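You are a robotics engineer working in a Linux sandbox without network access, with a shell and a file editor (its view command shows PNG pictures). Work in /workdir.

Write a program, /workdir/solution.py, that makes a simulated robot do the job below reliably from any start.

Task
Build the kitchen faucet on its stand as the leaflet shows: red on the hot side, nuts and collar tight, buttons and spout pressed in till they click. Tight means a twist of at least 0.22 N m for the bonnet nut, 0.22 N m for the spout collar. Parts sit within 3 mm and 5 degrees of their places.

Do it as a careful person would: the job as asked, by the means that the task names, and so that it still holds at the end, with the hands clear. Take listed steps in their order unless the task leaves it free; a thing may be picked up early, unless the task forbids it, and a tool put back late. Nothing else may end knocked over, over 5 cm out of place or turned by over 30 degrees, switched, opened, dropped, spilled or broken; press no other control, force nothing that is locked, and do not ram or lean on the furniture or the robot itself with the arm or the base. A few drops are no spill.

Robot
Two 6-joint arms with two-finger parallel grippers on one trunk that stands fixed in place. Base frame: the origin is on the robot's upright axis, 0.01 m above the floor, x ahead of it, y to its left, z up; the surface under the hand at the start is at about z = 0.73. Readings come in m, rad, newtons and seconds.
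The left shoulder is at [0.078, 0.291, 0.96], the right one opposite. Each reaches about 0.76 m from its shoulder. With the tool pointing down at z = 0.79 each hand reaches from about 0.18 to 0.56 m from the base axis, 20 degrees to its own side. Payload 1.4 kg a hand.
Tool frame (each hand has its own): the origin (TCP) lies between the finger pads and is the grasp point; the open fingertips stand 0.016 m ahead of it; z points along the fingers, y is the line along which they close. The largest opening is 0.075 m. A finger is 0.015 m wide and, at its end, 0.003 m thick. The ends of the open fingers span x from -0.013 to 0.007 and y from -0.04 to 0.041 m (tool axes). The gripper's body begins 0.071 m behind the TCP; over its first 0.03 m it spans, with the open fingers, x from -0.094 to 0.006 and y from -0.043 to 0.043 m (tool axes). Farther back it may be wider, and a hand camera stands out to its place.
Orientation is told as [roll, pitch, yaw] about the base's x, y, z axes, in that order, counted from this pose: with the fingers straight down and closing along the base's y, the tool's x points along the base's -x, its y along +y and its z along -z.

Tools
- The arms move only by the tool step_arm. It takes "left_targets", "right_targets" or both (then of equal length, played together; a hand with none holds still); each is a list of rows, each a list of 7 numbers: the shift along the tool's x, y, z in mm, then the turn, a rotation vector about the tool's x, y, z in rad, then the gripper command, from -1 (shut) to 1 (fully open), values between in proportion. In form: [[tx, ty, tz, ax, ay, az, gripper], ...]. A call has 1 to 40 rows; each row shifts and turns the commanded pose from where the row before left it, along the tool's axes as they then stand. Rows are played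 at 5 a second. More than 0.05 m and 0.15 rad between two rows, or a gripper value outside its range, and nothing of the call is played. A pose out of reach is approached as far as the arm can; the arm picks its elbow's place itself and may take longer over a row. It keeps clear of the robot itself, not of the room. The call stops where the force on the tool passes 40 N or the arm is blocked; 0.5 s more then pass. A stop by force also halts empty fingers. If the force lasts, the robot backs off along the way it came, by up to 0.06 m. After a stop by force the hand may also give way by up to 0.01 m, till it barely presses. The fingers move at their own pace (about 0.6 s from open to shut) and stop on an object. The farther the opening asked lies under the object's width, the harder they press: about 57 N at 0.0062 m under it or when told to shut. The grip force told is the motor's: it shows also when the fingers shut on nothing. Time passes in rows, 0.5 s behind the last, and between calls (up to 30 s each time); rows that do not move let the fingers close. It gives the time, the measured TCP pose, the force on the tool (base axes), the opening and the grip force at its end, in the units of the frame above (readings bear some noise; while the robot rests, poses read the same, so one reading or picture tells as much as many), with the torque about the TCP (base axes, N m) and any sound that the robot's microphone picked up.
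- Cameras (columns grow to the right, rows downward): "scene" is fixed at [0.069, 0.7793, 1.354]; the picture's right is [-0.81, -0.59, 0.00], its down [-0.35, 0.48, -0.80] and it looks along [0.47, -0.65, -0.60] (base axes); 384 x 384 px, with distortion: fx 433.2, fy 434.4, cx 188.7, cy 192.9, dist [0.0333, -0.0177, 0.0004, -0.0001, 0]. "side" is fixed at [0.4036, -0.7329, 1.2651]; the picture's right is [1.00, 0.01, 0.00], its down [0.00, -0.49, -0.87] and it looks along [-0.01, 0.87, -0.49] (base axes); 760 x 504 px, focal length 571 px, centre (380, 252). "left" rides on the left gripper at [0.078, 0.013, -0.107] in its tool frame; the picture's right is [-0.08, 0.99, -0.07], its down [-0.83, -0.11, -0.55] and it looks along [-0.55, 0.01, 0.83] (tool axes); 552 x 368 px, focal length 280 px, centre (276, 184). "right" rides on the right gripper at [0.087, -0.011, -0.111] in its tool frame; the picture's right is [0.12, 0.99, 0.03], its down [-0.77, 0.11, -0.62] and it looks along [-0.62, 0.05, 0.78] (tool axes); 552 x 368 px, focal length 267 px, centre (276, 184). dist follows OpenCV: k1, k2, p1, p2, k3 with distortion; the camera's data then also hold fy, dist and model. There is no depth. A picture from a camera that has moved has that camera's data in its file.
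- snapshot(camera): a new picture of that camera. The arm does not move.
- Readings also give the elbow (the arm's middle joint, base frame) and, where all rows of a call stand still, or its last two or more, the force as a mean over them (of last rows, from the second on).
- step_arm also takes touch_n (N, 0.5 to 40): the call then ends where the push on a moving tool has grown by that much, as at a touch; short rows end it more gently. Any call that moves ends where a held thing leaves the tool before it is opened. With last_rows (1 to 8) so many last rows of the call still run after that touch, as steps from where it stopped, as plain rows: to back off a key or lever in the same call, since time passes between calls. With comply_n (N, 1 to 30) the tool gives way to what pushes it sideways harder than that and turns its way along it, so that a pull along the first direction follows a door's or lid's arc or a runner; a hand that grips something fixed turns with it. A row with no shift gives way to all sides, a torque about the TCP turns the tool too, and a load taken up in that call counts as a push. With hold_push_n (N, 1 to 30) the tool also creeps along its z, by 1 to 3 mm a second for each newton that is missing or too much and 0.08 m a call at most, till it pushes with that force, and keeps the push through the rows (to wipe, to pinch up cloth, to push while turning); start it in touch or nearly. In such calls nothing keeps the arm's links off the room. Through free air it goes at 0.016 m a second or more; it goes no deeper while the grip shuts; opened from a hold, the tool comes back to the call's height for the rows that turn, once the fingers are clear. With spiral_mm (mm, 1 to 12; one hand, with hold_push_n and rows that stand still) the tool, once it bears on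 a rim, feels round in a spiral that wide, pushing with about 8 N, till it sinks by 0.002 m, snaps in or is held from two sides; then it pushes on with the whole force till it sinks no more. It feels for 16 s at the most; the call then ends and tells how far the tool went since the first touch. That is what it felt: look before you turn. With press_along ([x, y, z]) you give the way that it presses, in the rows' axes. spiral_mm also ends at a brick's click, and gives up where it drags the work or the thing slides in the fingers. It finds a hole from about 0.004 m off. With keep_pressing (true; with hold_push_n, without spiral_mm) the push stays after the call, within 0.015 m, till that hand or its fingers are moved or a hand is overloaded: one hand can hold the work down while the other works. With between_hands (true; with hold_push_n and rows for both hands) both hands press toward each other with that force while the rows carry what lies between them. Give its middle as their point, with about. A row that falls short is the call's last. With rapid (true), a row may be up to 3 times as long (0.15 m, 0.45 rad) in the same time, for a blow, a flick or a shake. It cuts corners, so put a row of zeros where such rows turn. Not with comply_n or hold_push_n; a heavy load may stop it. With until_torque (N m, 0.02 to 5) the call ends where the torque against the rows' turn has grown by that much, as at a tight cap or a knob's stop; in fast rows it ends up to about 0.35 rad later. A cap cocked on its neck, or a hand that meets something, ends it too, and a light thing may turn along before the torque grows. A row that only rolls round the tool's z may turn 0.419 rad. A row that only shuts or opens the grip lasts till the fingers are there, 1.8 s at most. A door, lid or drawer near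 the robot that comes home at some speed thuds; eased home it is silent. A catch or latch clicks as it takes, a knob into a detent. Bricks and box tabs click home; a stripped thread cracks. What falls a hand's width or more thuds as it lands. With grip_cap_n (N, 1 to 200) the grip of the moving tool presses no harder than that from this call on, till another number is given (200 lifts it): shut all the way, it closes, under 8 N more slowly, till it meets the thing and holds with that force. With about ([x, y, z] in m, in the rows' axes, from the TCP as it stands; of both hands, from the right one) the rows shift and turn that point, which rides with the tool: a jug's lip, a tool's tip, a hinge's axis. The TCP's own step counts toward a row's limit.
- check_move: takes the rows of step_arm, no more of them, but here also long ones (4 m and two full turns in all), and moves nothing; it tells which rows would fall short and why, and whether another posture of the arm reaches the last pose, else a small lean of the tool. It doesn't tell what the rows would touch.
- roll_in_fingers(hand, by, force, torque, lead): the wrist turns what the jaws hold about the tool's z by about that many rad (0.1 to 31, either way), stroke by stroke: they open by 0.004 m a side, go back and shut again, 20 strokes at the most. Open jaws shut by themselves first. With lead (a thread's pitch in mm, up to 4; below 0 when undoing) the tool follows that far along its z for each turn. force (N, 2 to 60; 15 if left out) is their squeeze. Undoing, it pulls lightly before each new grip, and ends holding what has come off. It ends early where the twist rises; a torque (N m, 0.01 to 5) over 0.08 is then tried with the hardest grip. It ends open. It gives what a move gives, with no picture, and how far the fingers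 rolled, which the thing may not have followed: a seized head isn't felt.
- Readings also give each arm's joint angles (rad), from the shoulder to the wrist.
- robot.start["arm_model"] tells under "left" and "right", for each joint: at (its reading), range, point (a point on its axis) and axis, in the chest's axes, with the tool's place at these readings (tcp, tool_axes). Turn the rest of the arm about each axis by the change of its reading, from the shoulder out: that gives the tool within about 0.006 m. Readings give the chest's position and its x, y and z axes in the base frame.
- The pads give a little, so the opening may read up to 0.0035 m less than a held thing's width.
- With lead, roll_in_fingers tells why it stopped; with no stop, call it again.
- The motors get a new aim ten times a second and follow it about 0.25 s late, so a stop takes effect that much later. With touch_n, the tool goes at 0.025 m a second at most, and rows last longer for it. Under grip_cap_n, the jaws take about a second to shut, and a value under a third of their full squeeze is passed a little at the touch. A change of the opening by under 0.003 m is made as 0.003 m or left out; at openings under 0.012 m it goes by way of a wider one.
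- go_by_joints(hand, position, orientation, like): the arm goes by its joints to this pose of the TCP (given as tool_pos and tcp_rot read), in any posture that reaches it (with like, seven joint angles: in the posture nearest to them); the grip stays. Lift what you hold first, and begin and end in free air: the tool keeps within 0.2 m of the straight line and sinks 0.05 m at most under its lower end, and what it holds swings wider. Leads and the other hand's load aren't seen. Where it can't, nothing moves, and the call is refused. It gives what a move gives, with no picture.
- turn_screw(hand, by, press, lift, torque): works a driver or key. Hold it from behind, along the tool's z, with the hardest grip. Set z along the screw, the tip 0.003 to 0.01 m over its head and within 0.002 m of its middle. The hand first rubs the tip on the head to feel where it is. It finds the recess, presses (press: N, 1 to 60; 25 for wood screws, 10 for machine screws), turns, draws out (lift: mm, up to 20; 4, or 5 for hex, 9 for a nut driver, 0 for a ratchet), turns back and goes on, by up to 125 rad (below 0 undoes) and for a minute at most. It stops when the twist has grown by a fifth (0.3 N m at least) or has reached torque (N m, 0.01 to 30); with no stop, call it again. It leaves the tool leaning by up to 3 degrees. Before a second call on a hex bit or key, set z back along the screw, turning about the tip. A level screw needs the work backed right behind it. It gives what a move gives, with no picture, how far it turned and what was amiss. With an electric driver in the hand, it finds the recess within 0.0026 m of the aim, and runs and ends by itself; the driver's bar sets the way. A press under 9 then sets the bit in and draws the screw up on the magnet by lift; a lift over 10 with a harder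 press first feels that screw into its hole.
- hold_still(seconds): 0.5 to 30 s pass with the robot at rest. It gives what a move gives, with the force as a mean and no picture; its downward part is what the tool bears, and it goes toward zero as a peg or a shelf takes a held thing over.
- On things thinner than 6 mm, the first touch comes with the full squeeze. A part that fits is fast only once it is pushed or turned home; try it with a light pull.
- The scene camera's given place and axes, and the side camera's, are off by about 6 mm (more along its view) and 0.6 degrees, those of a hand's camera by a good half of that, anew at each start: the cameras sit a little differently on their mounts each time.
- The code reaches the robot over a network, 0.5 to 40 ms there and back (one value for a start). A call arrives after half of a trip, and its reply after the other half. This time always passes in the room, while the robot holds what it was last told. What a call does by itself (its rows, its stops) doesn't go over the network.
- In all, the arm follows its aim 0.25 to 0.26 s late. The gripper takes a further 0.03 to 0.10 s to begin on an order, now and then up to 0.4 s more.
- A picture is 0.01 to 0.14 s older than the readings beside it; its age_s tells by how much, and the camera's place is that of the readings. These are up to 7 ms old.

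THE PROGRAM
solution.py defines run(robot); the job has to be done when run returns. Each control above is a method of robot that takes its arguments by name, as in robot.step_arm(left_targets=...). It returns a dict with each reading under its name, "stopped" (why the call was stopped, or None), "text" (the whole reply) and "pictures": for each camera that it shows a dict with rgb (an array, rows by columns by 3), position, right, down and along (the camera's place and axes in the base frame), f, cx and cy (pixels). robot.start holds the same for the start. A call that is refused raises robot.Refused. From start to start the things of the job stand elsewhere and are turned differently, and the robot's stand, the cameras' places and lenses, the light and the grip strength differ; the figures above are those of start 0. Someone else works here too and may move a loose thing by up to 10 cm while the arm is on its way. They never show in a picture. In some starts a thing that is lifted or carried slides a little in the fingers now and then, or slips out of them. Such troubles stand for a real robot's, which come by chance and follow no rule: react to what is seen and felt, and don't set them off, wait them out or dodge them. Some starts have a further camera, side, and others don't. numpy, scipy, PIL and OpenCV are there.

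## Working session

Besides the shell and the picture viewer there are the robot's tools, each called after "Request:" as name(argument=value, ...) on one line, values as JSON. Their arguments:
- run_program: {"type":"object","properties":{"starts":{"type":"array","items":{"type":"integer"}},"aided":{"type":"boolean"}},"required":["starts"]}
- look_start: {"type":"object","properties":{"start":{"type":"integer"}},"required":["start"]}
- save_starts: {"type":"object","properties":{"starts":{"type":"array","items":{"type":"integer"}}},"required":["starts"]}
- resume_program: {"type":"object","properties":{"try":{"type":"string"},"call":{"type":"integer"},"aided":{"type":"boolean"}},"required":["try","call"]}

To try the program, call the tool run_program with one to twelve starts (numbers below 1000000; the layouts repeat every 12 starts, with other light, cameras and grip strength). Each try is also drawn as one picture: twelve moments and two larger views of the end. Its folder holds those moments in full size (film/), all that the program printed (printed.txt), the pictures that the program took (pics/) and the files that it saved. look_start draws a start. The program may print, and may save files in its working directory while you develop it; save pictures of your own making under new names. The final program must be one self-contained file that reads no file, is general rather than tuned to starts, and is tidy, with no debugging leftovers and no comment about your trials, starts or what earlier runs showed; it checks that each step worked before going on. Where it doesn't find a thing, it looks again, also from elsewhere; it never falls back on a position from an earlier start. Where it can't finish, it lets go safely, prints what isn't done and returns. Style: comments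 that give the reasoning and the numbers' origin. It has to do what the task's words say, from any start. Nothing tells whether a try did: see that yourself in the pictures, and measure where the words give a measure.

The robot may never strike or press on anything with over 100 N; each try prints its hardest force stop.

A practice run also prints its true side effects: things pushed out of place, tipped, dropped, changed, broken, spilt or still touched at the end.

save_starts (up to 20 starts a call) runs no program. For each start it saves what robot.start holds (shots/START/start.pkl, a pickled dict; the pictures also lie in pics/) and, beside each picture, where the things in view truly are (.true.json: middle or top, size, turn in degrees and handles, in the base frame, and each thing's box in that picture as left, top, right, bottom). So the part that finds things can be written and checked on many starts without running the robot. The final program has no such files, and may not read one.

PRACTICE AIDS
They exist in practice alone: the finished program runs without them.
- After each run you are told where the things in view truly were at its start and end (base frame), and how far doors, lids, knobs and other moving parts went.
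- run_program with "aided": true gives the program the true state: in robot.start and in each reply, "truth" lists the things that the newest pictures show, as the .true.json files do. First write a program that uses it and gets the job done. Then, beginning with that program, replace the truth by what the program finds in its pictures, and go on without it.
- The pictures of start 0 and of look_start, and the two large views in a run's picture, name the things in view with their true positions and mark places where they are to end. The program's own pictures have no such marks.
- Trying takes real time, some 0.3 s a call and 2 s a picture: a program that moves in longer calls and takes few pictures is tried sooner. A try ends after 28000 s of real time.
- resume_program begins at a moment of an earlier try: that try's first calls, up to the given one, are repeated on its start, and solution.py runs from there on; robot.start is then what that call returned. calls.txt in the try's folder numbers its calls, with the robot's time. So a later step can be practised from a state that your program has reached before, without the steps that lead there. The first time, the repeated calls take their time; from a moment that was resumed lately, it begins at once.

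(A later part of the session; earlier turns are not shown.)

```bash
cd /workdir && cat src/85_fitting.py
```

```text
# ---------------------------------------------------------------------------------------------
# Fitting a part to the stand
# ---------------------------------------------------------------------------------------------

# Heights of a part's underside (mm over the table), found by touch: when it is home, when it
# clears all that is built, and at each edge on which it can come to rest between the two.
HEIGHTS = {"plate": (SLAB, RIM, [RIM]), "cartridge": (48, RIM, [RIM]),
           "nut": (59, 109, [88, 73.5]), "collar": (54, RIM, [RIM]), "bell": (54, 109, [77]),
           "lever": (87.7, 109, [109, 101]), "button": (104, 109, [109]),
           "spout": (54, 80, [78])}
PUSHED, CLICKING = ("cartridge", "button", "spout"), ("button", "spout")
THREAD = 5  # mm that a nut or collar stands above its seat before it is turned
TIGHT = 0.22  # N m, as the task asks
WRIST_FRICTION = 0.17  # N m, the most by which the twist reads too high


class Seat:
    """A part's place on the stand: on the side +1 or -1 of its middle (0)."""

    def __init__(self, scene, kind, colour, side):
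        self.scene, self.name, self.side = scene, (kind, colour), side
        self.part, self.clicks = None, sum(arm.clicks for arm in scene.arms)
        home, clear, edges = HEIGHTS[kind]
        self.clear, self.edges = clear - home, np.array(edges) - home
        self.on_stand = pose(np.array([0, side * PITCH, home]) * MM * scene.size,
                             UP * side * np.pi / 2 * (kind == "lever"))  # levers point outward
        self.pose = scene.stand.pose @ self.on_stand
        self.rise, self.looks, self.begun = (self.clear + 13) * MM, 0, False

    @property
    def clicked(self):
        return sum(arm.clicks for arm in self.scene.arms) > self.clicks

    def bears(self, part):
        return norm((part.place - self.pose[:3, 3])[:2]) < 6 * MM

    def inspect(self, lenience):
        """Finds the part on the seat, at any height and turn, in views from the side, where its
        height shows best. Returns those views."""
        scene, part = self.scene, self.part
        views = look_at(scene, part.at(self.pose).middle + 5 * MM * UP,
                        2 if part.kind in ("plate", "spout") or lenience == 1 else 1, slope=55)
        stand = copy(scene.stand)
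        for view in views:  # each is put right by the stand
            stand.pose = scene.stand.pose
            fit(stand, [view], spread(3, 2.5, 0.6, 0.4), [part])
            view.pose = scene.stand.pose @ inv(stand.pose) @ view.pose
        ways = [part.at(lifted(self.pose, height * MM) @ spin(2, yaw))
                for height in np.arange(0, self.edges[0] + 3, 3) for yaw in yaws_of(part.kind)]
        likely = [part.at(self.pose @ spin(2, yaw_of(inv(self.pose) @ part.pose))),
                  likeliest(ways, views, [scene.stand])]
        merit, seen = max([(fit_loose(way, views, spread(0.5, 3.5, 1.5, 4), [scene.stand]), way)
                           for way in likely], key=FIRST)
        [note(view, seen, scene.stand) for view in views]
        dbg(f'SIDE {merit:.2f}', gap(self.pose, seen.pose) * 1000, truth(part))
        if merit < lenience * LEAST_MERIT[part.kind]:
            scene.lose(part)
            raise Trouble(f"the {part} is not seen on its seat")
        part.pose, self.looks = seen.pose, self.looks + 1
        return views

    def is_filled(self):
        """Whether the part is home, by its click or its height, and turned the right way; if so,
        it counts as a piece of the stand from now on. One that looks a little off each time it
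        has been fitted is only seen so."""
        scene, part, home = self.scene, self.part, self.part.at(self.pose)
        if not (part.kind == "button" and self.clicked):
            views = self.inspect(0.8)
            low = gap(self.pose, part.pose)[2] < (1.8 + 0.5 * self.looks) * MM
            turn = yaw_of(inv(self.pose) @ part.pose)
            askew = part.kind in ("lever", "spout") and abs(turn) > np.radians(2.5 + 0.5 * self.looks)
            if askew or not (self.clicked if part.kind in CLICKING else low):
                return False
            # It has a millimetre of play, which would mislead later looks at the stand.
            home.pose = self.pose @ spin(2, turn)
            fit(home, views, spread(0.7, 0.1, 0.1, 1), [scene.stand])
            dbg('HOME', gap(self.pose, home.pose) * 1000)
        scene.things.remove(part)
        scene.wanted[part.name] -= 1
        scene.stand.shape = scene.stand.carrying(home).shape
        return True


class Fitting:
    """Brings a held part to its seat, by sight (one picture shows both) and then by feel.

    Heights are in mm above the seat."""

    def __init__(self, seat, arm):
        self.seat, self.arm, self.grip = seat, arm, arm.grip
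        self.strokes, seat.begun = 0, True
        self.built = seat.scene.stand
        self.part, self.stand = arm.load, self.built.at(self.built.pose)
        self.mm = MM * self.part.size
        self.period = None if self.part.kind == "spout" else PERIODS.get(self.part.kind)
        self.can_push = abs(self.grip.tilt) < 0.65  # else the soft wrist bends away
        # By how many mm the part is farther off than it looks: wide ones look a little near,
        # and of thin ones a picture tells least.
        self.farther, self.doubt = (1.5, 1.2) if self.grip.width > 0.03 else (0.5, 2.0)

    def goal(self, height):
        """The part's pose at a height, in the nearest of its equal turns."""
        T = self.stand.pose @ self.seat.on_stand @ pose(UP * height * self.mm)
        return T @ spin(2, self.turn - wrap(self.turn, self.period) if self.period else self.turn)

    @property
    def turn(self):
        return yaw_of(inv(self.stand.pose @ self.seat.on_stand) @ self.part.pose)

    @property
    def height(self):
        return (inv(self.goal(0)) @ self.part.pose)[2, 3] / self.mm

    def sight_stand(self, view):
        """The readings place the stand only to some millimetres, and differently by posture."""
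        anew = self.built.at(self.built.pose)
        fit(anew, [view], spread(3, 2.5, 0.6, 0.4), [self.part])
        merit, self.stand = max([(fit(stand, [view], spread(1.3, 1, 0.4, 0.3), [self.part]), stand)
                                 for stand in (self.stand, anew)], key=FIRST)
        return merit

    def look(self):
        if not self.arm.holds:
            raise Trouble(f"the {self.part} has slipped")
        view = self.arm.look()
        merit = sight_held(self.arm, view, [self.stand])
        stand_merit = self.sight_stand(view)
        note(view, self.part, self.stand)
        self.sight = unit(self.part.place - view.eye)
        self.part.pose = moved(self.part.pose, self.sight * self.farther * MM)
        self.hold = inv(view.tool) @ self.part.pose
        dbg(f'  look {merit:.2f} {stand_merit:.2f} h {self.height:.1f}', gap(self.part.pose, self.goal(self.height))[:2] * 1000, (gap(self.part.pose, self.goal(self.height))[3:] * 1000).astype(int))

    def learn(self, farther, doubt):
        """Takes in a measurement, good to so many mm, of how much farther off the part is."""
        share = self.doubt ** 2 / (self.doubt ** 2 + doubt ** 2)
        self.farther, self.doubt = self.farther + share * farther, doubt * np.sqrt(share)
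        self.part.pose = moved(self.part.pose, self.sight * share * farther * MM)
        self.hold = inv(self.arm.tool) @ self.part.pose

    def look_across(self):
        """The other hand's camera tells how far off the part is."""
        scene, bulk = self.seat.scene, bulk_of(self.arm)
        scene.things += [bulk, self.part]
        try:
            views = look_at(scene, self.part.place, 2, slope=60, across=self.sight)
        finally:
            del scene.things[-2:]
        self.look()
        along = np.r_[self.sight * 3 * MM, 0, 0, 0]
        for view in views:
            stand, seen = self.built.at(self.built.pose), copy(self.part)
            stand_merit = fit(stand, [view], spread(3, 2.5, 0.6, 0.4), [bulk, seen])
            view.pose = self.stand.pose @ inv(stand.pose) @ view.pose
            merit = fit(seen, [view], np.outer(along, along) + spread(0.5, 0.5, 0.7, 1),
                        [bulk, self.stand])
            note(view, seen, self.stand); dbg(f'ACROSS {merit:.2f} {stand_merit:.2f}', round(self.farther, 1), gap(self.part.pose, seen.pose) * 1000, round((seen.place - self.part.place) @ self.sight / MM, 1), round(unit(seen.place - view.eye) @ self.sight, 2))
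            if merit > 0.8 * LEAST_MERIT[seen.kind]:
                self.learn((seen.place - self.part.place) @ self.sight / MM,
                           0.7 / norm(np.cross(self.sight, unit(seen.place - view.eye))))

    def move(self, height, pace=0.5):
        self.arm.follow(self.arm.line(self.goal(height) @ inv(self.hold)), pace=pace)
        self.look()

    def arc(self):
        """The part's shift and turn as the shoulder alone lifts it, and the shoulder's turn,
        per metre of height. One joint moves much more truly than six."""
        way = jacobian(self.arm.base, self.arm.q, self.part.place)[:, 1]
        return way / way[2], np.eye(6)[1] / way[2]

    def aim(self, edge):
        """Holds the part where the shoulder alone will lower it past an edge."""
        play = 0.9 if self.part.kind in ("nut", "bell", "lever") else 0.55
        for _ in range(10):
            arc = self.arc()[0]
            miss = gap(self.part.pose, self.goal(edge)) + arc * 5 * MM
            allowed = gauge(play, 3, 1.2, 0.3 if self.part.kind == "plate" else 1.5) \
                @ (np.eye(6) - np.outer(arc * [1, 1, 0, 1, 1, 1], np.eye(6)[2]))
            if within(allowed, miss):
                return
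            if within(gauge(7, 7, 3, 3), miss):
                steer(self.arm, self.part.place, miss, allowed)
                self.look()
            else:
                self.move(edge + 7)

    def dip(self, height):
        """Lowers the part toward a height with the shoulder alone."""
        arm, turn = self.arm, self.arc()[1] * (height - self.height) * self.mm
        rest = arm.rest(arm.motors)
        arm.play([rest + t * turn + lead * np.sign(turn) for t in np.linspace(0.2, 1, 5)
                  for lead in (BREAKAWAY, FRICTION / 2)])
        self.look()

    def touched(self, edge):
        """The part rests on an edge, so its height is known, and with that how far off it is."""
        self.learn(np.clip(edge - self.height, -4, 4) / self.sight[2], 1 / abs(self.sight[2]))

    def feel(self, force=2.5, strokes=16):
        """Slides the part to and fro under a light push, mostly along the line of sight and
        ever wider, till it seems to sink. The wrist does it in single pulses, whose lead follows
        from how far the last ones got."""
        arm, kind, middle = self.arm, self.part.kind, self.goal(self.height)
        along, start, q = unit(self.sight * [1, 1, 0]), arm.motors, arm.q
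        down = arm.effort(q, -UP * force, self.part.place)
        down[1] = FRICTION[1] + max(down[1], -4 * MM * self.arc()[1][1])
        ease = (down + 1.4 * FRICTION) * np.eye(6)[1]
        twist = 0.06 * (kind in ("cartridge", "lever"))  # these are keyed
        J = jacobian(arm.base, q, self.part.place) * [0, 0, 0, 1, 1, 1]
        lifts = J[2]  # what the shoulder has to make up for, or the part would jam
        J = (J - np.outer(self.arc()[0], lifts))[[0, 1, 5]]
        J[2] *= bool(self.period)
        leads = np.full((2, 6), 0.025 + 0.012 * force) * [1, 1, 1, 1, 1, 0.4]
        for k in range(self.strokes, self.strokes + strokes):
            spoke = 1.8 * along * np.cos(2.75 * k) + 0.9 * np.cross(UP, along) * np.sin(2.75 * k)
            goal = moved(middle, np.r_[spoke * min(1 + k / 25, 2.5) * MM, UP * twist * np.sin(1.1 * k)])
            miss = gap(forward(arm.base, q + arm.motors - start) @ self.hold, goal)
            dbg('   feel', (miss - gap(middle, goal))[[0, 1, 2, 5]] * 1000, (leads[:, 3:].ravel() * 1000).astype(int))
            if miss[2] > 2.5 * MM:
                break
            change, before = np.linalg.pinv(J) @ miss[[0, 1, 5]], arm.motors
            used = np.array([change < -0.0015, change > 0.0015])
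            rest = arm.rest(np.r_[start[:3], before[3:]]) + down
            eased = rest - ease * (lifts @ change < -0.1 * norm(miss[:2]))
            arm.play([eased, eased + 2 * change + np.diff(leads * used, axis=0)[0], rest + change])
            lack = (change - arm.motors + before) * np.sign(change)
            leads = np.clip(leads + used * np.clip(1.5 * lack, -0.015, 0.015), 0.015, 0.13)
            self.strokes += 1
        self.look()

    def press(self, force):
        arm = self.arm
        rest, lead = arm.rest(arm.motors), arm.effort(arm.q, -UP * force, self.part.place)
        with suppress(Trouble):  # a stop on force: the look tells how far it got
            arm.play([rest + lead * t for t in np.linspace(0, 1, 9)[1:]])
        arm.relax()
        self.look()
        dbg('PRESS', force, round(self.height, 1), truth(self.part))

    def pass_edge(self, edge):
        """True if the part gets past an edge. A push fit goes no farther by itself, so there
        only a push tells."""
        pushed, kind = self.part.kind in PUSHED, self.part.kind
        past = edge - min(9 if kind == "cartridge" and self.can_push else 3, 0.55 * edge)
        if self.height > edge + 9:
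            self.move(edge + 3)
        lowest = np.inf
        for felt in range(6):
            if self.height > past:
                self.dip(edge - 7)
                dbg('DIP', edge, round(self.height - edge, 1), round(self.farther, 1), truth(self.part))
            # One that stops too high is aimed wrongly, and a push would tip it in the fingers.
            if pushed and past < self.height < edge + 2 + felt:
                self.press(min(24 + 7 * felt, 38) if self.can_push else 6)
            if self.height < past or self.seat.clicked:
                return True
            if felt > 1 and self.height > lowest - 0.8:
                break
            if not felt:
                self.touched(edge)
            lowest = min(lowest, self.height)
            self.feel()
            dbg('FELT', edge, round(self.height - edge, 1), round(self.farther, 1), truth(self.part))
        return self.height < past

    def enter(self):
        """Gets the part past the edges on which it may come to rest."""
        seat = self.seat
        self.look()
        if self.height < seat.edges[-1] - 3:
            return
        if self.height > seat.clear > seat.edges[0]:
            settle(self.arm, self.goal(seat.clear + 8) @ inv(self.hold), gauge(2, 6, 1.5, 3), 3)
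        for again in range(4):
            self.aim(seat.edges[0])
            if again or self.part.kind == "spout":  # that one is seen level, so no touch tells
                self.look_across()
                self.aim(seat.edges[0])
            if all(self.pass_edge(edge) for edge in seat.edges):
                return
            self.move(seat.edges[0] + 8)
        raise Trouble(f"the {self.part} does not go on")

    def square_up(self):
        """Sets the part upright and turns it the right way. False if the arm does not go so far."""
        for left in range(4, -1, -1):
            turn = wrap(self.turn, PERIODS.get(self.part.kind, 1e-9))
            upright = self.goal(self.height)
            upright = upright @ spin(2, yaw_of(inv(upright) @ self.part.pose))
            lean = norm(gap(upright, self.part.pose)[3:]) * (left > 2)
            q = inverse(self.arm.base, upright @ spin(2, np.linspace(0, -turn, 9)[1:]) @ inv(self.hold))
            q = q[np.minimum.accumulate(self.arm.slack(q)) > 0]
            if max(abs(turn), 0.7 * lean) < np.radians(1.5) or not len(q) or not left:
                return abs(turn) < np.radians(3)
            self.arm.follow(q, pace=0.4)
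            self.look()
            dbg('SWING', round(np.degrees(self.turn), 1), truth(self.part))

    def home(self):
        """Takes the part the rest of the way down, or as far as its thread."""
        kind = self.part.kind
        end = THREAD * (kind in THREADED)
        for _ in range(4):
            if kind != "cartridge" and self.height > end + 6:
                self.move(max(end - 2, self.height - 15), pace=0.3)
        if kind in PUSHED and not self.can_push:
            return
        for again, force in enumerate((28, 35, 42) if kind in PUSHED else (8, 10, 12)):
            if again and kind != "spout":
                self.strokes = 0
                self.feel(6, 6)
            if (again or kind in PERIODS) and not self.square_up() and kind == "spout":
                return
            self.press(force)
            if self.seat.clicked if kind in CLICKING else self.height < end + 2.2:
                return
        if kind in CLICKING or self.height > end + 7:
            raise Trouble(f"the {self.part} does not go home")

    def sight_fitted(self):
        """Looks at the part, out of the fingers, on its seat's axis."""
        view, heights = self.arm.look(), np.arange(THREAD + 1)
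        self.part.pose = self.goal(self.height)
        self.sight_stand(view)
        wholes = [self.stand.carrying(self.part.at(self.goal(height))) for height in heights]
        best = np.argmax([fit(whole, [view], spread(0.7, 0.7, 0.2, 0.2)) for whole in wholes])
        self.stand.pose = wholes[best].pose
        self.part.pose = self.goal(heights[best])
        note(view, self.part, self.stand); dbg(f'  fitted h {self.height:.0f}', truth(self.part))

    def regrip(self):
        """Takes the part anew, with the hand turned back as far as it has room to go. Returns
        the aims for a clockwise stroke."""
        arm = self.arm
        arm.relax()
        arm.set_grip(self.grip.width + 0.012)
        if not arm.aim_known:
            arm.fix_aim()
        turns = spin(2, np.arange(-24, 25) * 0.13 + arm.q[0])

        def tools(axis):
            return axis @ spin(2, -yaw_of(axis)) @ turns @ self.grip.tool

        skin = hand_skin(arm, round(arm.width / MM))
        room = self.seat.scene.clearance(np.array(
            [apply(tool, skin[skin[:, 2] < -0.045]) for tool in tools(self.seat.pose)]))
        q = inverse(arm.base, tools(self.goal(np.clip(self.height, 0, THREAD))))
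        runs = ndimage.label((arm.slack(q) > 0.13) & (room > 0.01))[0]
        if np.sum(runs > 0) < 5:
            raise Trouble(f"there is no room to turn the {self.part}")
        now = np.nanargmin(np.where(runs, norm(q - arm.q), np.nan))
        end, begin = np.flatnonzero(runs == runs[now])[[0, -1]]
        arm.follow(q[now:begin + 1])
        self.sight_fitted()
        stroke = tools(self.part.pose)[end:begin + 1][::-1]
        settle(arm, stroke[0], gauge(1.5, 2, 1.5, 5), 4)
        arm.set_grip(0, grip_cap_n=200)
        q = inverse(arm.base, stroke)
        q = q[np.isfinite(q).all(axis=1)]
        return arm.aims_along(arm.motors + q - q[:1])

    def tighten(self):
        """The thread has three turns; a stroke makes about half of one. Each begins with a short
        turn and a pause, in which the twist is read. Where the twist rises later on, the stroke
        stops, since turning on would roll the fingers off the part."""
        arm, twists = self.arm, [0]
        arm.load = None
        for _ in range(20):
            aims = self.regrip() + arm.effort(arm.q, -UP * 3) * [1, 1, 1, 0, 0, 0]
            for k in range(min(3, len(aims))):
                arm.play(aims[[k, k, k]])
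                twists.append(arm.twist)
                dbg('TWIST', k, arm.twist, (arm.aim - arm.motors) * 1000, arm.width)
                if twists[-1] > TIGHT + WRIST_FRICTION:
                    return
                if twists[-1] < WRIST_FRICTION:
                    break
            with suppress(Trouble):
                arm.play(np.r_[aims[k + 1:], aims[-1:]], until_torque=TIGHT)
        raise Trouble(f"the {self.part} does not get tight")

    def finish(self):
        """Fits the part and lets go of it."""
        self.enter()
        self.home()
        if self.part.kind in THREADED:
            self.tighten()
        self.part.pose = self.built.pose @ inv(self.stand.pose) @ self.goal(self.height)
        self.seat.scene.things.append(self.part)
        let_go(self.arm)
```

```bash
cd /workdir && cat src/70_plan.py src/75_move.py
```

```text
# ---------------------------------------------------------------------------------------------
# Choosing grips and ways
# ---------------------------------------------------------------------------------------------

def hand_pieces(arm, width):
    """Corners of the fingers, the gripper, the wrist and the camera, a cube of 21 mm."""
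    wrist = Shape().turned([(32, -100), (32, -200)], x=-44).solids[0].points
    cube = apply(arm.mount, np.array(list(product((-12, 12), repeat=3))) * MM)
    return hand_solids(width) + [wrist, cube]


@cache
def hand_skin(arm, width):
    """Points on the hand, opened by so many mm, and on the camera's stick."""
    spacings = np.r_[np.repeat([3, 8, 14, 16], 2), 20, 12] * MM
    return np.vstack([*map(skin_of, hand_pieces(arm, width * MM), spacings),
                      np.linspace(arm.mount[:3, 3], arm.mount[:3, 3] * UP, 8)])


THREADED = ("nut", "collar")
FINGERTIP = np.array([(1.5, 0, 16), (6.6, 0, 16), (-3.5, 0, 16)]) * MM  # its middle and its ends


class Grip:
    """The tool's pose in a part's frame (given in mm and degrees) and the part's width there.

    The hand tilts about the line along which it closes, which leaves the pads upright and
    lengthens the reach. The fingertips' lowest edge comes to lie at the given height."""

    def __init__(self, part, width, height, yaw, tilt, x=0.0, y=0.0, cost=0.0):
        self.tilt, self.width = np.radians(tilt), width * MM * part.size
        self.tool = spin(2, np.radians(yaw)) @ spin(1, -self.tilt) @ FINGERS_DOWN
        tip = apply(self.tool, FINGERTIP)
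        if part.kind == "spout":  # taken high over the table, so with the pads' middle
            tip = 0.3 * tip[:1]
        self.tool[:3, 3] = np.array([x, y, height]) * MM * part.size - [*tip[0, :2], tip[:, 2].min()]
        self.cost = cost
        # The way (tool axes) on which the open hand comes and goes; the spout's arc is overhead.
        self.away = -UP if part.kind == "spout" else self.tool[2, :3]

    def backed(self, tool, distance):
        return tool @ pose(self.away * distance)


def grips_for(part, fine):
    tilts, yaws = range(-10, 60, 5), range(0, 360, 15)
    if part.kind == "plate":  # off its middle, its weight twists the grip
        across = [Grip(part, 58, 2.5, 90, tilt, y=y, cost=(y / 40) ** 2)
                  for tilt in range(-20, 50, 5) for y in range(-110, 111, 10)]
        # With one finger in an end hole the hand can tilt outward, and reaches much farther.
        return across + [Grip(part, 16, 0, yaw, tilt, y=121, cost=3) for tilt in tilts
                         for yaw in (0, 180) if not fine]
    if part.kind == "cartridge":  # by the neck, which stays out of the valve body
        return [Grip(part, 14.4, 29, yaw, tilt) for tilt in tilts for yaw in yaws[:12]]
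    if part.kind == "lever":  # by the hub, with no finger on the handle
        tips = np.vstack([skin_of(corners, MM) for corners in hand_solids(38 * MM)[:2]])
        grips = [Grip(part, 38, 1.5, yaw, tilt) for tilt in tilts for yaw in yaws]
        return [grip for grip in grips
                if part.shape.solids[2].distance(apply(grip.tool, tips)).min() > 3 * fine * MM]
    if part.kind == "spout":  # by the riser or the arc, whose far side only serves to turn it
        return [Grip(part, 19.4, z, yaw, tilt, cost=0.5) for z in (50, 65, 85, 105)
                for tilt in range(20, 66, 5) for yaw in yaws] + \
               [Grip(part, 19.4, 113 + 55 * np.sin(a), yaw, tilt, x=55 * np.cos(a) - 55,
                     cost=a + 12 * (a > 1))
                for a in (0.1, 0.4, 0.7, 1.6, 2.3) for tilt in range(-20, 70, 5) for yaw in (0, 180)]
    width, heights = {"nut": (38.2, [3, 7]), "collar": (42.8, [4, 9]), "button": (21.8, [1]),
                      "bell": (49, [19, 11])}[part.kind]
    # At a tilt of 15 degrees the wrist stands right over the part and can turn it far.
    return [Grip(part, width, z, 0, tilt, cost=0.3 * k + (part.kind in THREADED) * (tilt / 15 - 1) ** 2)
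            for tilt in tilts for k, z in enumerate(heights)]


def lifted(T, height):
    return pose(UP * height) @ T


def strain(arm, tools):
    """A cost of tool poses that grows toward the joints' ends, and is endless beyond."""
    q = inverse(arm.base, tools)
    slack = arm.slack(q)
    cost = (np.maximum(0.25 - slack, 0) / 0.2) ** 2 + 0.1 * q[..., 5] ** 2 + 0.5 * q[..., 4] ** 2
    cost += (np.maximum(0.8 - bend_of(q), 0) / 0.2) ** 2  # a stretched arm moves coarsely
    return np.where(slack > 0.04, cost, np.inf)


def crowding(scene, arm, part, tool, away, opening):
    """A cost for want of room round a hand that comes to a pose against the direction away."""
    skin = hand_skin(arm, opening)
    tips, back = skin[skin[:, 2] >= -0.045], skin[skin[:, 2] < -0.045]
    room = min(scene.clearance(apply(tool, tips), part), apply(tool, back)[:, 2].min() - scene.table)
    for distance in (0, 0.02, 0.04):
        if room > -MM:
            room = min(room, scene.clearance(apply(tool, back + distance * away), part) - 4 * MM)
    return (max(8 * MM - room, 0) / (3 * MM)) ** 2 if room > -MM else np.inf


def blindness(scene, arm, part, at, tool):
    """A cost for what the other things hide of a part at a pose from the hand's camera."""
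    marks, eye = part.at(at).marks, (tool @ arm.mount)[:3, 3]
    hidden = np.any([thing.hides(marks, eye, -MM) for thing in scene.things if thing is not part],
                    axis=0).mean()
    return 20 * hidden ** 3 if hidden < 0.8 else np.inf


def best_turn(scene, arm, part, at, grip, rise, exact=True, limit=np.inf):
    """Of the tool poses that have a part at a pose in a grip: (cost, tool, opening) of the best.

    The hand must be able to rise from there, and should have room with its fingers open.
    Unless exact, the part may be turned about its axis."""
    @cache
    def own_cost(opening):
        skin = hand_skin(arm, opening)
        room = part.at(inv(grip.tool)).distance(skin)
        behind = room[skin[:, 2] < -0.045].min()
        return (max(9 * MM - behind, 0) / (3 * MM)) ** 2 if room.min() > 2 * MM else np.inf

    period = PERIODS.get(part.kind) if exact or part.kind == "plate" else None
    turns = wrap(np.arange(0, 2 * np.pi - 0.01, period or np.pi / 12))
    tools = at @ spin(2, turns) @ grip.tool
    costs = np.maximum(strain(arm, tools), strain(arm, lifted(tools, rise)))
    costs += (part.kind == "spout") * turns ** 2
    for failed in scene.failed_tools:  # another try should be a different one
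        costs += 3 * np.exp(-norm(norm((tools - failed)[:, :3] * [3, 3, 3, 30])) ** 2)
    foot = (inv(grip.tool @ arm.mount) @ [0, 0, -0.015, 1])[1:3]  # must be in the picture
    costs += (max(abs(foot[0] / foot[1]) - 0.45, 0) / 0.1) ** 2
    best = (np.inf, None, None)
    for k, (spare, cost) in product(np.argsort(costs), ((20, 0), (12, 0.5), (7, 1.5))):
        cost, opening = cost + costs[k], min(round(grip.width / MM + spare), 75)
        if cost < limit:
            cost += own_cost(opening)
        if cost < limit:
            cost += crowding(scene, arm, part, tools[k], grip.away, opening)
        if cost < limit:
            cost += blindness(scene, arm, part, tools[k] @ inv(grip.tool), tools[k])
        if cost < limit:
            best, limit = (cost, tools[k], opening * MM), cost
    return best


def plan_carry(scene, part, start, goal, rise, fine=True, exact=False, limit=40):
    """The best way to take a part at one pose and have it at another in the same grip, as
    (cost, arm, grip). For fine work the camera has to look steeply down."""
    best = (np.inf, None, None)
    for grip in sorted(grips_for(part, fine), key=lambda grip: grip.cost + abs(grip.tilt)):
        for arm in scene.arms:
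            cost = grip.cost + (grip.tilt / (0.4 if fine else 1.0)) ** 4
            for at, up, same, weight in ((goal, rise, fine or exact, 1 + fine),
                                         (start, draw_out(scene, part), True, 1)):
                if cost < limit and at is not None:
                    cost += weight * best_turn(scene, arm, part, at, grip, up, same,
                                               (limit - cost) / weight)[0]
            if cost < limit:
                best, limit = (cost, arm, grip), cost
    return best


def ease_of(scene, part, at, limit=40):
    """The cost of just taking a part at a pose."""
    return plan_carry(scene, part, at, None, 0, False, limit=limit)[0]


def plan_slide(scene, part, limit):
    """The best way to slide a part, with the shut fingertips on its top, to where it can be
    taken: (cost, arm, tool pose, shift). For this the hand may lean any way."""
    top = part.point(0, 0, part.shape.skin[:, 2].max() / MM)
    leans = np.array([pose(top, (a, b, 0)) for a, b in product(np.arange(-6, 7) * 0.21, repeat=2)
                      if np.hypot(a, b) < 1.3])
    tools = (leans[:, None] @ spin(2, np.arange(18) * np.pi / 9) @ FINGERS_DOWN
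             @ pose(-FINGERTIP[0])).reshape(-1, 4, 4)
    corners = np.clip(tools[:, 2:3, :2] / 0.1, -1, 1) * [5 * MM, 3 * MM]  # the tips' lowest one
    tools[:, :3, 3] += (tools[:, :3, :2] * corners).sum(axis=2)

    def hand_cost(arm, tool, shift):
        tool = pose(shift) @ tool
        cost = float(strain(arm, tool))
        if cost < 30:
            cost += crowding(scene, arm, part, tool, tool[2, :3], 0)
        if cost < 30:
            cost += blindness(scene, arm, part, pose(shift) @ part.pose, tool)
        return cost if cost < 30 else np.inf

    hands = sorted([(hand_cost(arm, tool, 0 * UP) + 2 * (tool[2, 2] + 1), arm, tool)
                    for arm in scene.arms for tool in tools[strain(arm, tools) < 10]],
                   key=FIRST)[:30]
    best, body = (np.inf, None, None, None), apply(part.pose, part.shape.skin * part.size)
    for length, angle in product((0.02, 0.035, 0.055, 0.08), np.arange(16) * np.pi / 8):
        shift = length * np.array([np.cos(angle), np.sin(angle), 0]) @ scene.stand.pose[:3, :3].T
        room = scene.clearance(body + np.linspace(0, 1, 9)[:, None, None] * shift, part)
        if not hands or room[1:].min() < min(room[0] - MM, 3 * MM) or 40 * length > limit:
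            continue
        cost, arm, tool = min([((cost + max(hand_cost(arm, tool, shift * t) for t in (0.5, 1))) / 4
                                + 40 * length, arm, tool) for cost, arm, tool in hands], key=FIRST)
        if cost < limit:
            cost += ease_of(scene, part, pose(shift) @ part.pose, limit - cost)
        if cost < limit:
            best, limit = (cost, arm, tool, shift), cost
    return best


def draw_out(scene, part):
    """How far straight up a part comes free; the spout stands deep in its block."""
    return 0.045 if part.kind == "spout" and part.place[2] < scene.table + 0.02 else 0.02


def free_places(scene, part, arms, count):
    """Poses on bare wood, best first, where these arms can take a part with ease."""
    if part.kind == "plate":  # too long for that: across two of the valve bodies
        return [scene.stand.pose @ pose(np.array([0, y, RIM]) * MM * part.size) for y in (50, -50)]
    spots = scene.table_spots
    room = scene.clearance(spots[:, None] + 0.008 * UP, part, 0.12) \
        - norm(part.shape.skin[:, :2]).max()
    costs = (np.maximum(0.06 - room, 0) / 0.02) ** 2 + 2 * norm(spots - part.place) \
        + sum(((norm(spots[:, :2] - arm.foot[:2]) - 0.36) / 0.11) ** 4 for arm in arms)
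    costs[(room < 0.01) | (scene.clearance(spots[:, None] + 0.12 * UP, far=0.12) < 0.11)] = np.inf
    places = []
    while len(places) < count and np.isfinite(costs.min()):
        places.append(pose(spots[costs.argmin()]))
        costs[norm(spots - spots[costs.argmin()]) < 0.06] = np.inf
    return places


# ---------------------------------------------------------------------------------------------
# Moving through free air, and looking
# ---------------------------------------------------------------------------------------------

FOREARM = np.array(list(product(np.linspace(0, 275, 7), (-35, 35), (0, 90)))) * MM
BERTH = 0.028  # m that a travelling arm keeps from things, since it trails and cuts corners


def thinned(points, spacing):
    return points[np.unique((points / spacing).round(), axis=0, return_index=True)[1]]


def room_along(scene, arm, path):
    """The clearance of the arm and its load at each posture."""
    hand = thinned(hand_skin(arm, round(max(arm.width, (arm.jaws + 1) * OPENING / 2) / MM)), 0.015)
    if arm.load:
        hand = np.r_[hand, apply(arm.hold, thinned(arm.load.shape.skin, 0.01) * arm.load.size)]
    frames = chain(arm.base, path)
    points = np.concatenate([skin @ F[:, :3, :3].transpose(0, 2, 1) + F[:, None, :3, 3]
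                             for F, skin in ((frames[2], FOREARM), (frames[6], hand))], axis=1)
    floor = scene.table + scene.headroom
    return np.minimum(scene.clearance(points), points[..., 2].min(axis=1) - floor)


def bulk_of(arm):
    """An arm as a thing, which the other arm has to keep clear of."""
    frames, bulk = chain(arm.base, arm.q), Thing("fingers", np.eye(4), 1)
    limbs = Shape().box(-60, 60, -60, 60, 0, 320).box(-60, 310, -65, 65, -40, 125)
    bulk.shape = Shape()
    bulk.shape.solids = [limb.placed(frame) for limb, frame in zip(limbs.solids, frames[1:])] \
        + [Shape().box(-60, 60, -60, 60, -120, 50).solids[0].placed(frames[3])] \
        + [Solid(apply(frames[6], corners)) for corners in hand_pieces(arm, arm.width)]
    return bulk


def raised(arm, q, height):
    """A posture with the hand that much higher: straight up as far as the arm can, and on
    from there with the shoulder."""
    heights = np.linspace(height, 0, 9)
    above = inverse(arm.base, np.array([lifted(forward(arm.base, q), h) for h in heights]))
    k = np.argmax(np.r_[arm.slack(above[:-1]) > 0.04, True])
    return above[k] + np.eye(6)[1] * (height - heights[k]) / jacobian(arm.base, above[k])[2, 1]


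def travel(scene, arm, goal):
    """Goes to a posture by the shortest way that keeps clear, rising or drawing in on it."""
    for other in scene.arms:
        if not (other is arm or other.load or other.parked or goal is arm.parking):
            travel(scene, other, other.parking)
    if not (arm.aim_known and arm.load):
        arm.fix_aim()
    ends, arm.trim = (arm.q, goal), np.zeros(6)
    stops = []
    for q in ends:
        drawn_in = np.r_[q[0], arm.parking[1:4], q[4:]]
        stops += [q] + [raised(arm, q, h) for h in (0.03, 0.07, 0.12, 0.2)] + [drawn_in]
        stops += [(stops[-3] + drawn_in) / 2, drawn_in - [0, 0.1, 0.45, -0.4, 0, 0]]
    last = len(stops) // 2

    @cache
    def leg(a, b):
        count = int(3 * arm.rows(np.linspace(stops[a], stops[b], 4)).sum()) + 2
        return np.linspace(stops[a], stops[b], count)[1:] if a != b else np.zeros((0, 6))

    @cache
    def spare(a, b):
        """Close to its ends a way need only gain clearance."""
        if a == b:
            return 0.0
        tips = forward(arm.base, leg(a, b))[:, :3, 3]
        need = np.min([room - 2 * MM + 0.15 * np.maximum(norm(tips - tip) - 0.04, 0)
                       for room, tip in zip(end_rooms, end_tips)], axis=0)
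        return min((room_along(scene, arm, leg(a, b)) - np.minimum(need, BERTH)).min(),
                   arm.slack(leg(a, b)).min() - min(arm.slack(ends[0]), 0), 0.0)

    end_rooms = room_along(scene, arm, np.array(ends))
    end_tips = forward(arm.base, np.array(ends))[:, :3, 3]
    ways = [((0, a), (a, b), (b, last)) for a in range(last) for b in range(last, len(stops))]
    # Someone may have moved a thing into the way, so a long one should lie high.
    low = forward(arm.base, np.array(stops))[:, 2, 3] < scene.table + 0.095
    low = 12 * low * (norm(np.diff(end_tips[:, :2], axis=0)) > 0.06)
    ways.sort(key=lambda way: sum(len(leg(a, b)) + 6 * (a != b) for a, b in way)
              + low[list(way[1])].sum())
    for short in (0, 4 * MM, 10 * MM):
        for way in ways:
            if all(spare(*way[k]) >= -short for k in (0, 2, 1)):
                dbg('   travel', arm.side, way, short, end_rooms * 1000)
                return arm.follow(*[leg(a, b) for a, b in way if a != b])
    raise Trouble(f"there is no clear way for the {arm.side} arm")


def viewpoints(scene, spot, count, slope, across):
    """(arm, posture) pairs from which empty hands see a spot from different sides, at about so
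    many degrees from straight down, and as nearly across a direction as they can."""
    found = []
    sides, slopes, rolls, stretches = (v.ravel() for v in np.meshgrid(
        np.arange(12) * np.pi / 6, np.radians(slope + np.array([-15, 0, 15])), np.arange(16) * np.pi / 8, (1, 1.25, 1.6)))
    # The spot is put 15 degrees above the picture's middle and 17 aside, clear of the fingers.
    cameras = spin(2, sides) @ spin(1, slopes + np.pi) @ spin(2, rolls)
    cameras[:, :3, 3] = spot - cameras[:, :3, 2] * 0.23 * stretches[:, None]
    eyes, cameras = cameras[:, :3, 3], cameras @ spin(1, 0.3) @ spin(0, -0.26)
    hidden = {tuple(eye): any(thing.hides(spot + 0.06 * unit(eye - spot)[None], eye, 5 * MM)[0]
                              for thing in scene.things) for eye in np.unique(eyes, axis=0)}
    arms = [arm for arm in scene.arms if not arm.load]
    postures = np.array([inverse(arm.base, cameras @ inv(arm.mount)) for arm in arms])
    costs = np.array([strain(arm, cameras @ inv(arm.mount)) + 0.3 * np.nan_to_num(norm(q - arm.q))
                      for arm, q in zip(arms, postures)])
    costs += 2 * stretches + 8 * (slopes - np.radians(slope)) ** 2
    costs += [5 * hidden[tuple(eye)] + 10 * (unit(eye - spot) @ across) ** 2 for eye in eyes]
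    while len(found) < count and np.isfinite(costs.min()):
        a, k = np.unravel_index(costs.argmin(), costs.shape)
        costs[a, k] = np.inf
        if room_along(scene, arms[a], postures[a, k:k + 1])[0] > BERTH:
            found.append((arms[a], postures[a, k]))
            costs += 6 * np.exp(-(norm(unit(eyes - spot) - unit(eyes[k] - spot)) / 0.4) ** 2)
            costs[a] -= 0.5
    return sorted(found, key=lambda each: (each[0].side, each[1][5]))


def look_at(scene, spot, count, slope, across=(0, 0, 0)):
    views = []
    for arm, posture in viewpoints(scene, spot, count, slope, across):
        with suppress(Trouble):
            travel(scene, arm, posture)
            if arm.width > 0.02:
                arm.set_grip(4 * MM)
            views.append(arm.look())
        if not arm.parked and any(other.load for other in scene.arms):
            travel(scene, arm, arm.parking)
    return views


def seek_out(scene, views, area, rounds):
    """Adds views of an area to the list till the missing things are found there."""
    visited = [(9, 9)]
    for left in range(rounds, -1, -1):
        spots = scene.find(views, area) if views else [np.mean(area, axis=0)]
        spots = [spot for spot in spots if norm(np.array(visited) - spot).min() > 0.06]
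        if not (scene.missing and left and spots):
            return
        dbg('SEARCH', scene.missing, spots[0] * 1000)
        visited.append(spots[0])
        new = look_at(scene, np.r_[spots[0], scene.table + 0.02], 3, slope=28)
        with suppress(Trouble):  # without common marks the readings have to do
            register(scene.arms, scene.views, new)
        views += new


# Tool poses for the first sweep, as (reach, height, tilt, yaw, roll): above all that stands on
# the table, and as unlike each other as can be, which is what calibration needs.
SWEEP = [(0.29, 0.96, -0.15, 0.0, 0.2), (0.43, 1.0, 0.3, 1.3, 0.0), (0.33, 0.98, 0.25, -0.3, -0.25),
         (0.43, 1.0, 0.2, -1.3, 0.1), (0.29, 0.96, -0.1, 0.5, -0.1), (0.45, 1.0, 0.3, 0.0, 0.15)]


def sweep(arms, first):
    """Each hand in turn takes pictures all over its side of the table."""
    def go(arm, q):
        arm.follow(np.linspace(arm.q, q, 12)[1:])

    views = []
    for arm in arms:
        arm.fix_aim()
    go(arms[0], arms[0].parking)
    for arm in arms[::-1]:
        own = []
        for k, bearing in enumerate(np.linspace(-0.75, 1.7, 15) * np.sign(arm.parking[0])):
            reach, height, tilt, yaw, roll = SWEEP[(first + k) % len(SWEEP)]
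            arm.set_grip(OPENING if k < 3 else 4 * MM, wait=False)  # shut fingers hide less
            go(arm, inverse(arm.base, pose(arm.foot * [1, 1, 0], UP * bearing)
                            @ pose([reach, 0, height], [0, -tilt, 0]) @ spin(0, roll)
                            @ spin(2, yaw) @ FINGERS_DOWN))
            own.append(arm.look())
        go(arm, arm.parking)
        find_mount(arm, own[:3])
        views += own
    for view in views:
        view.place_camera()
    return views
```

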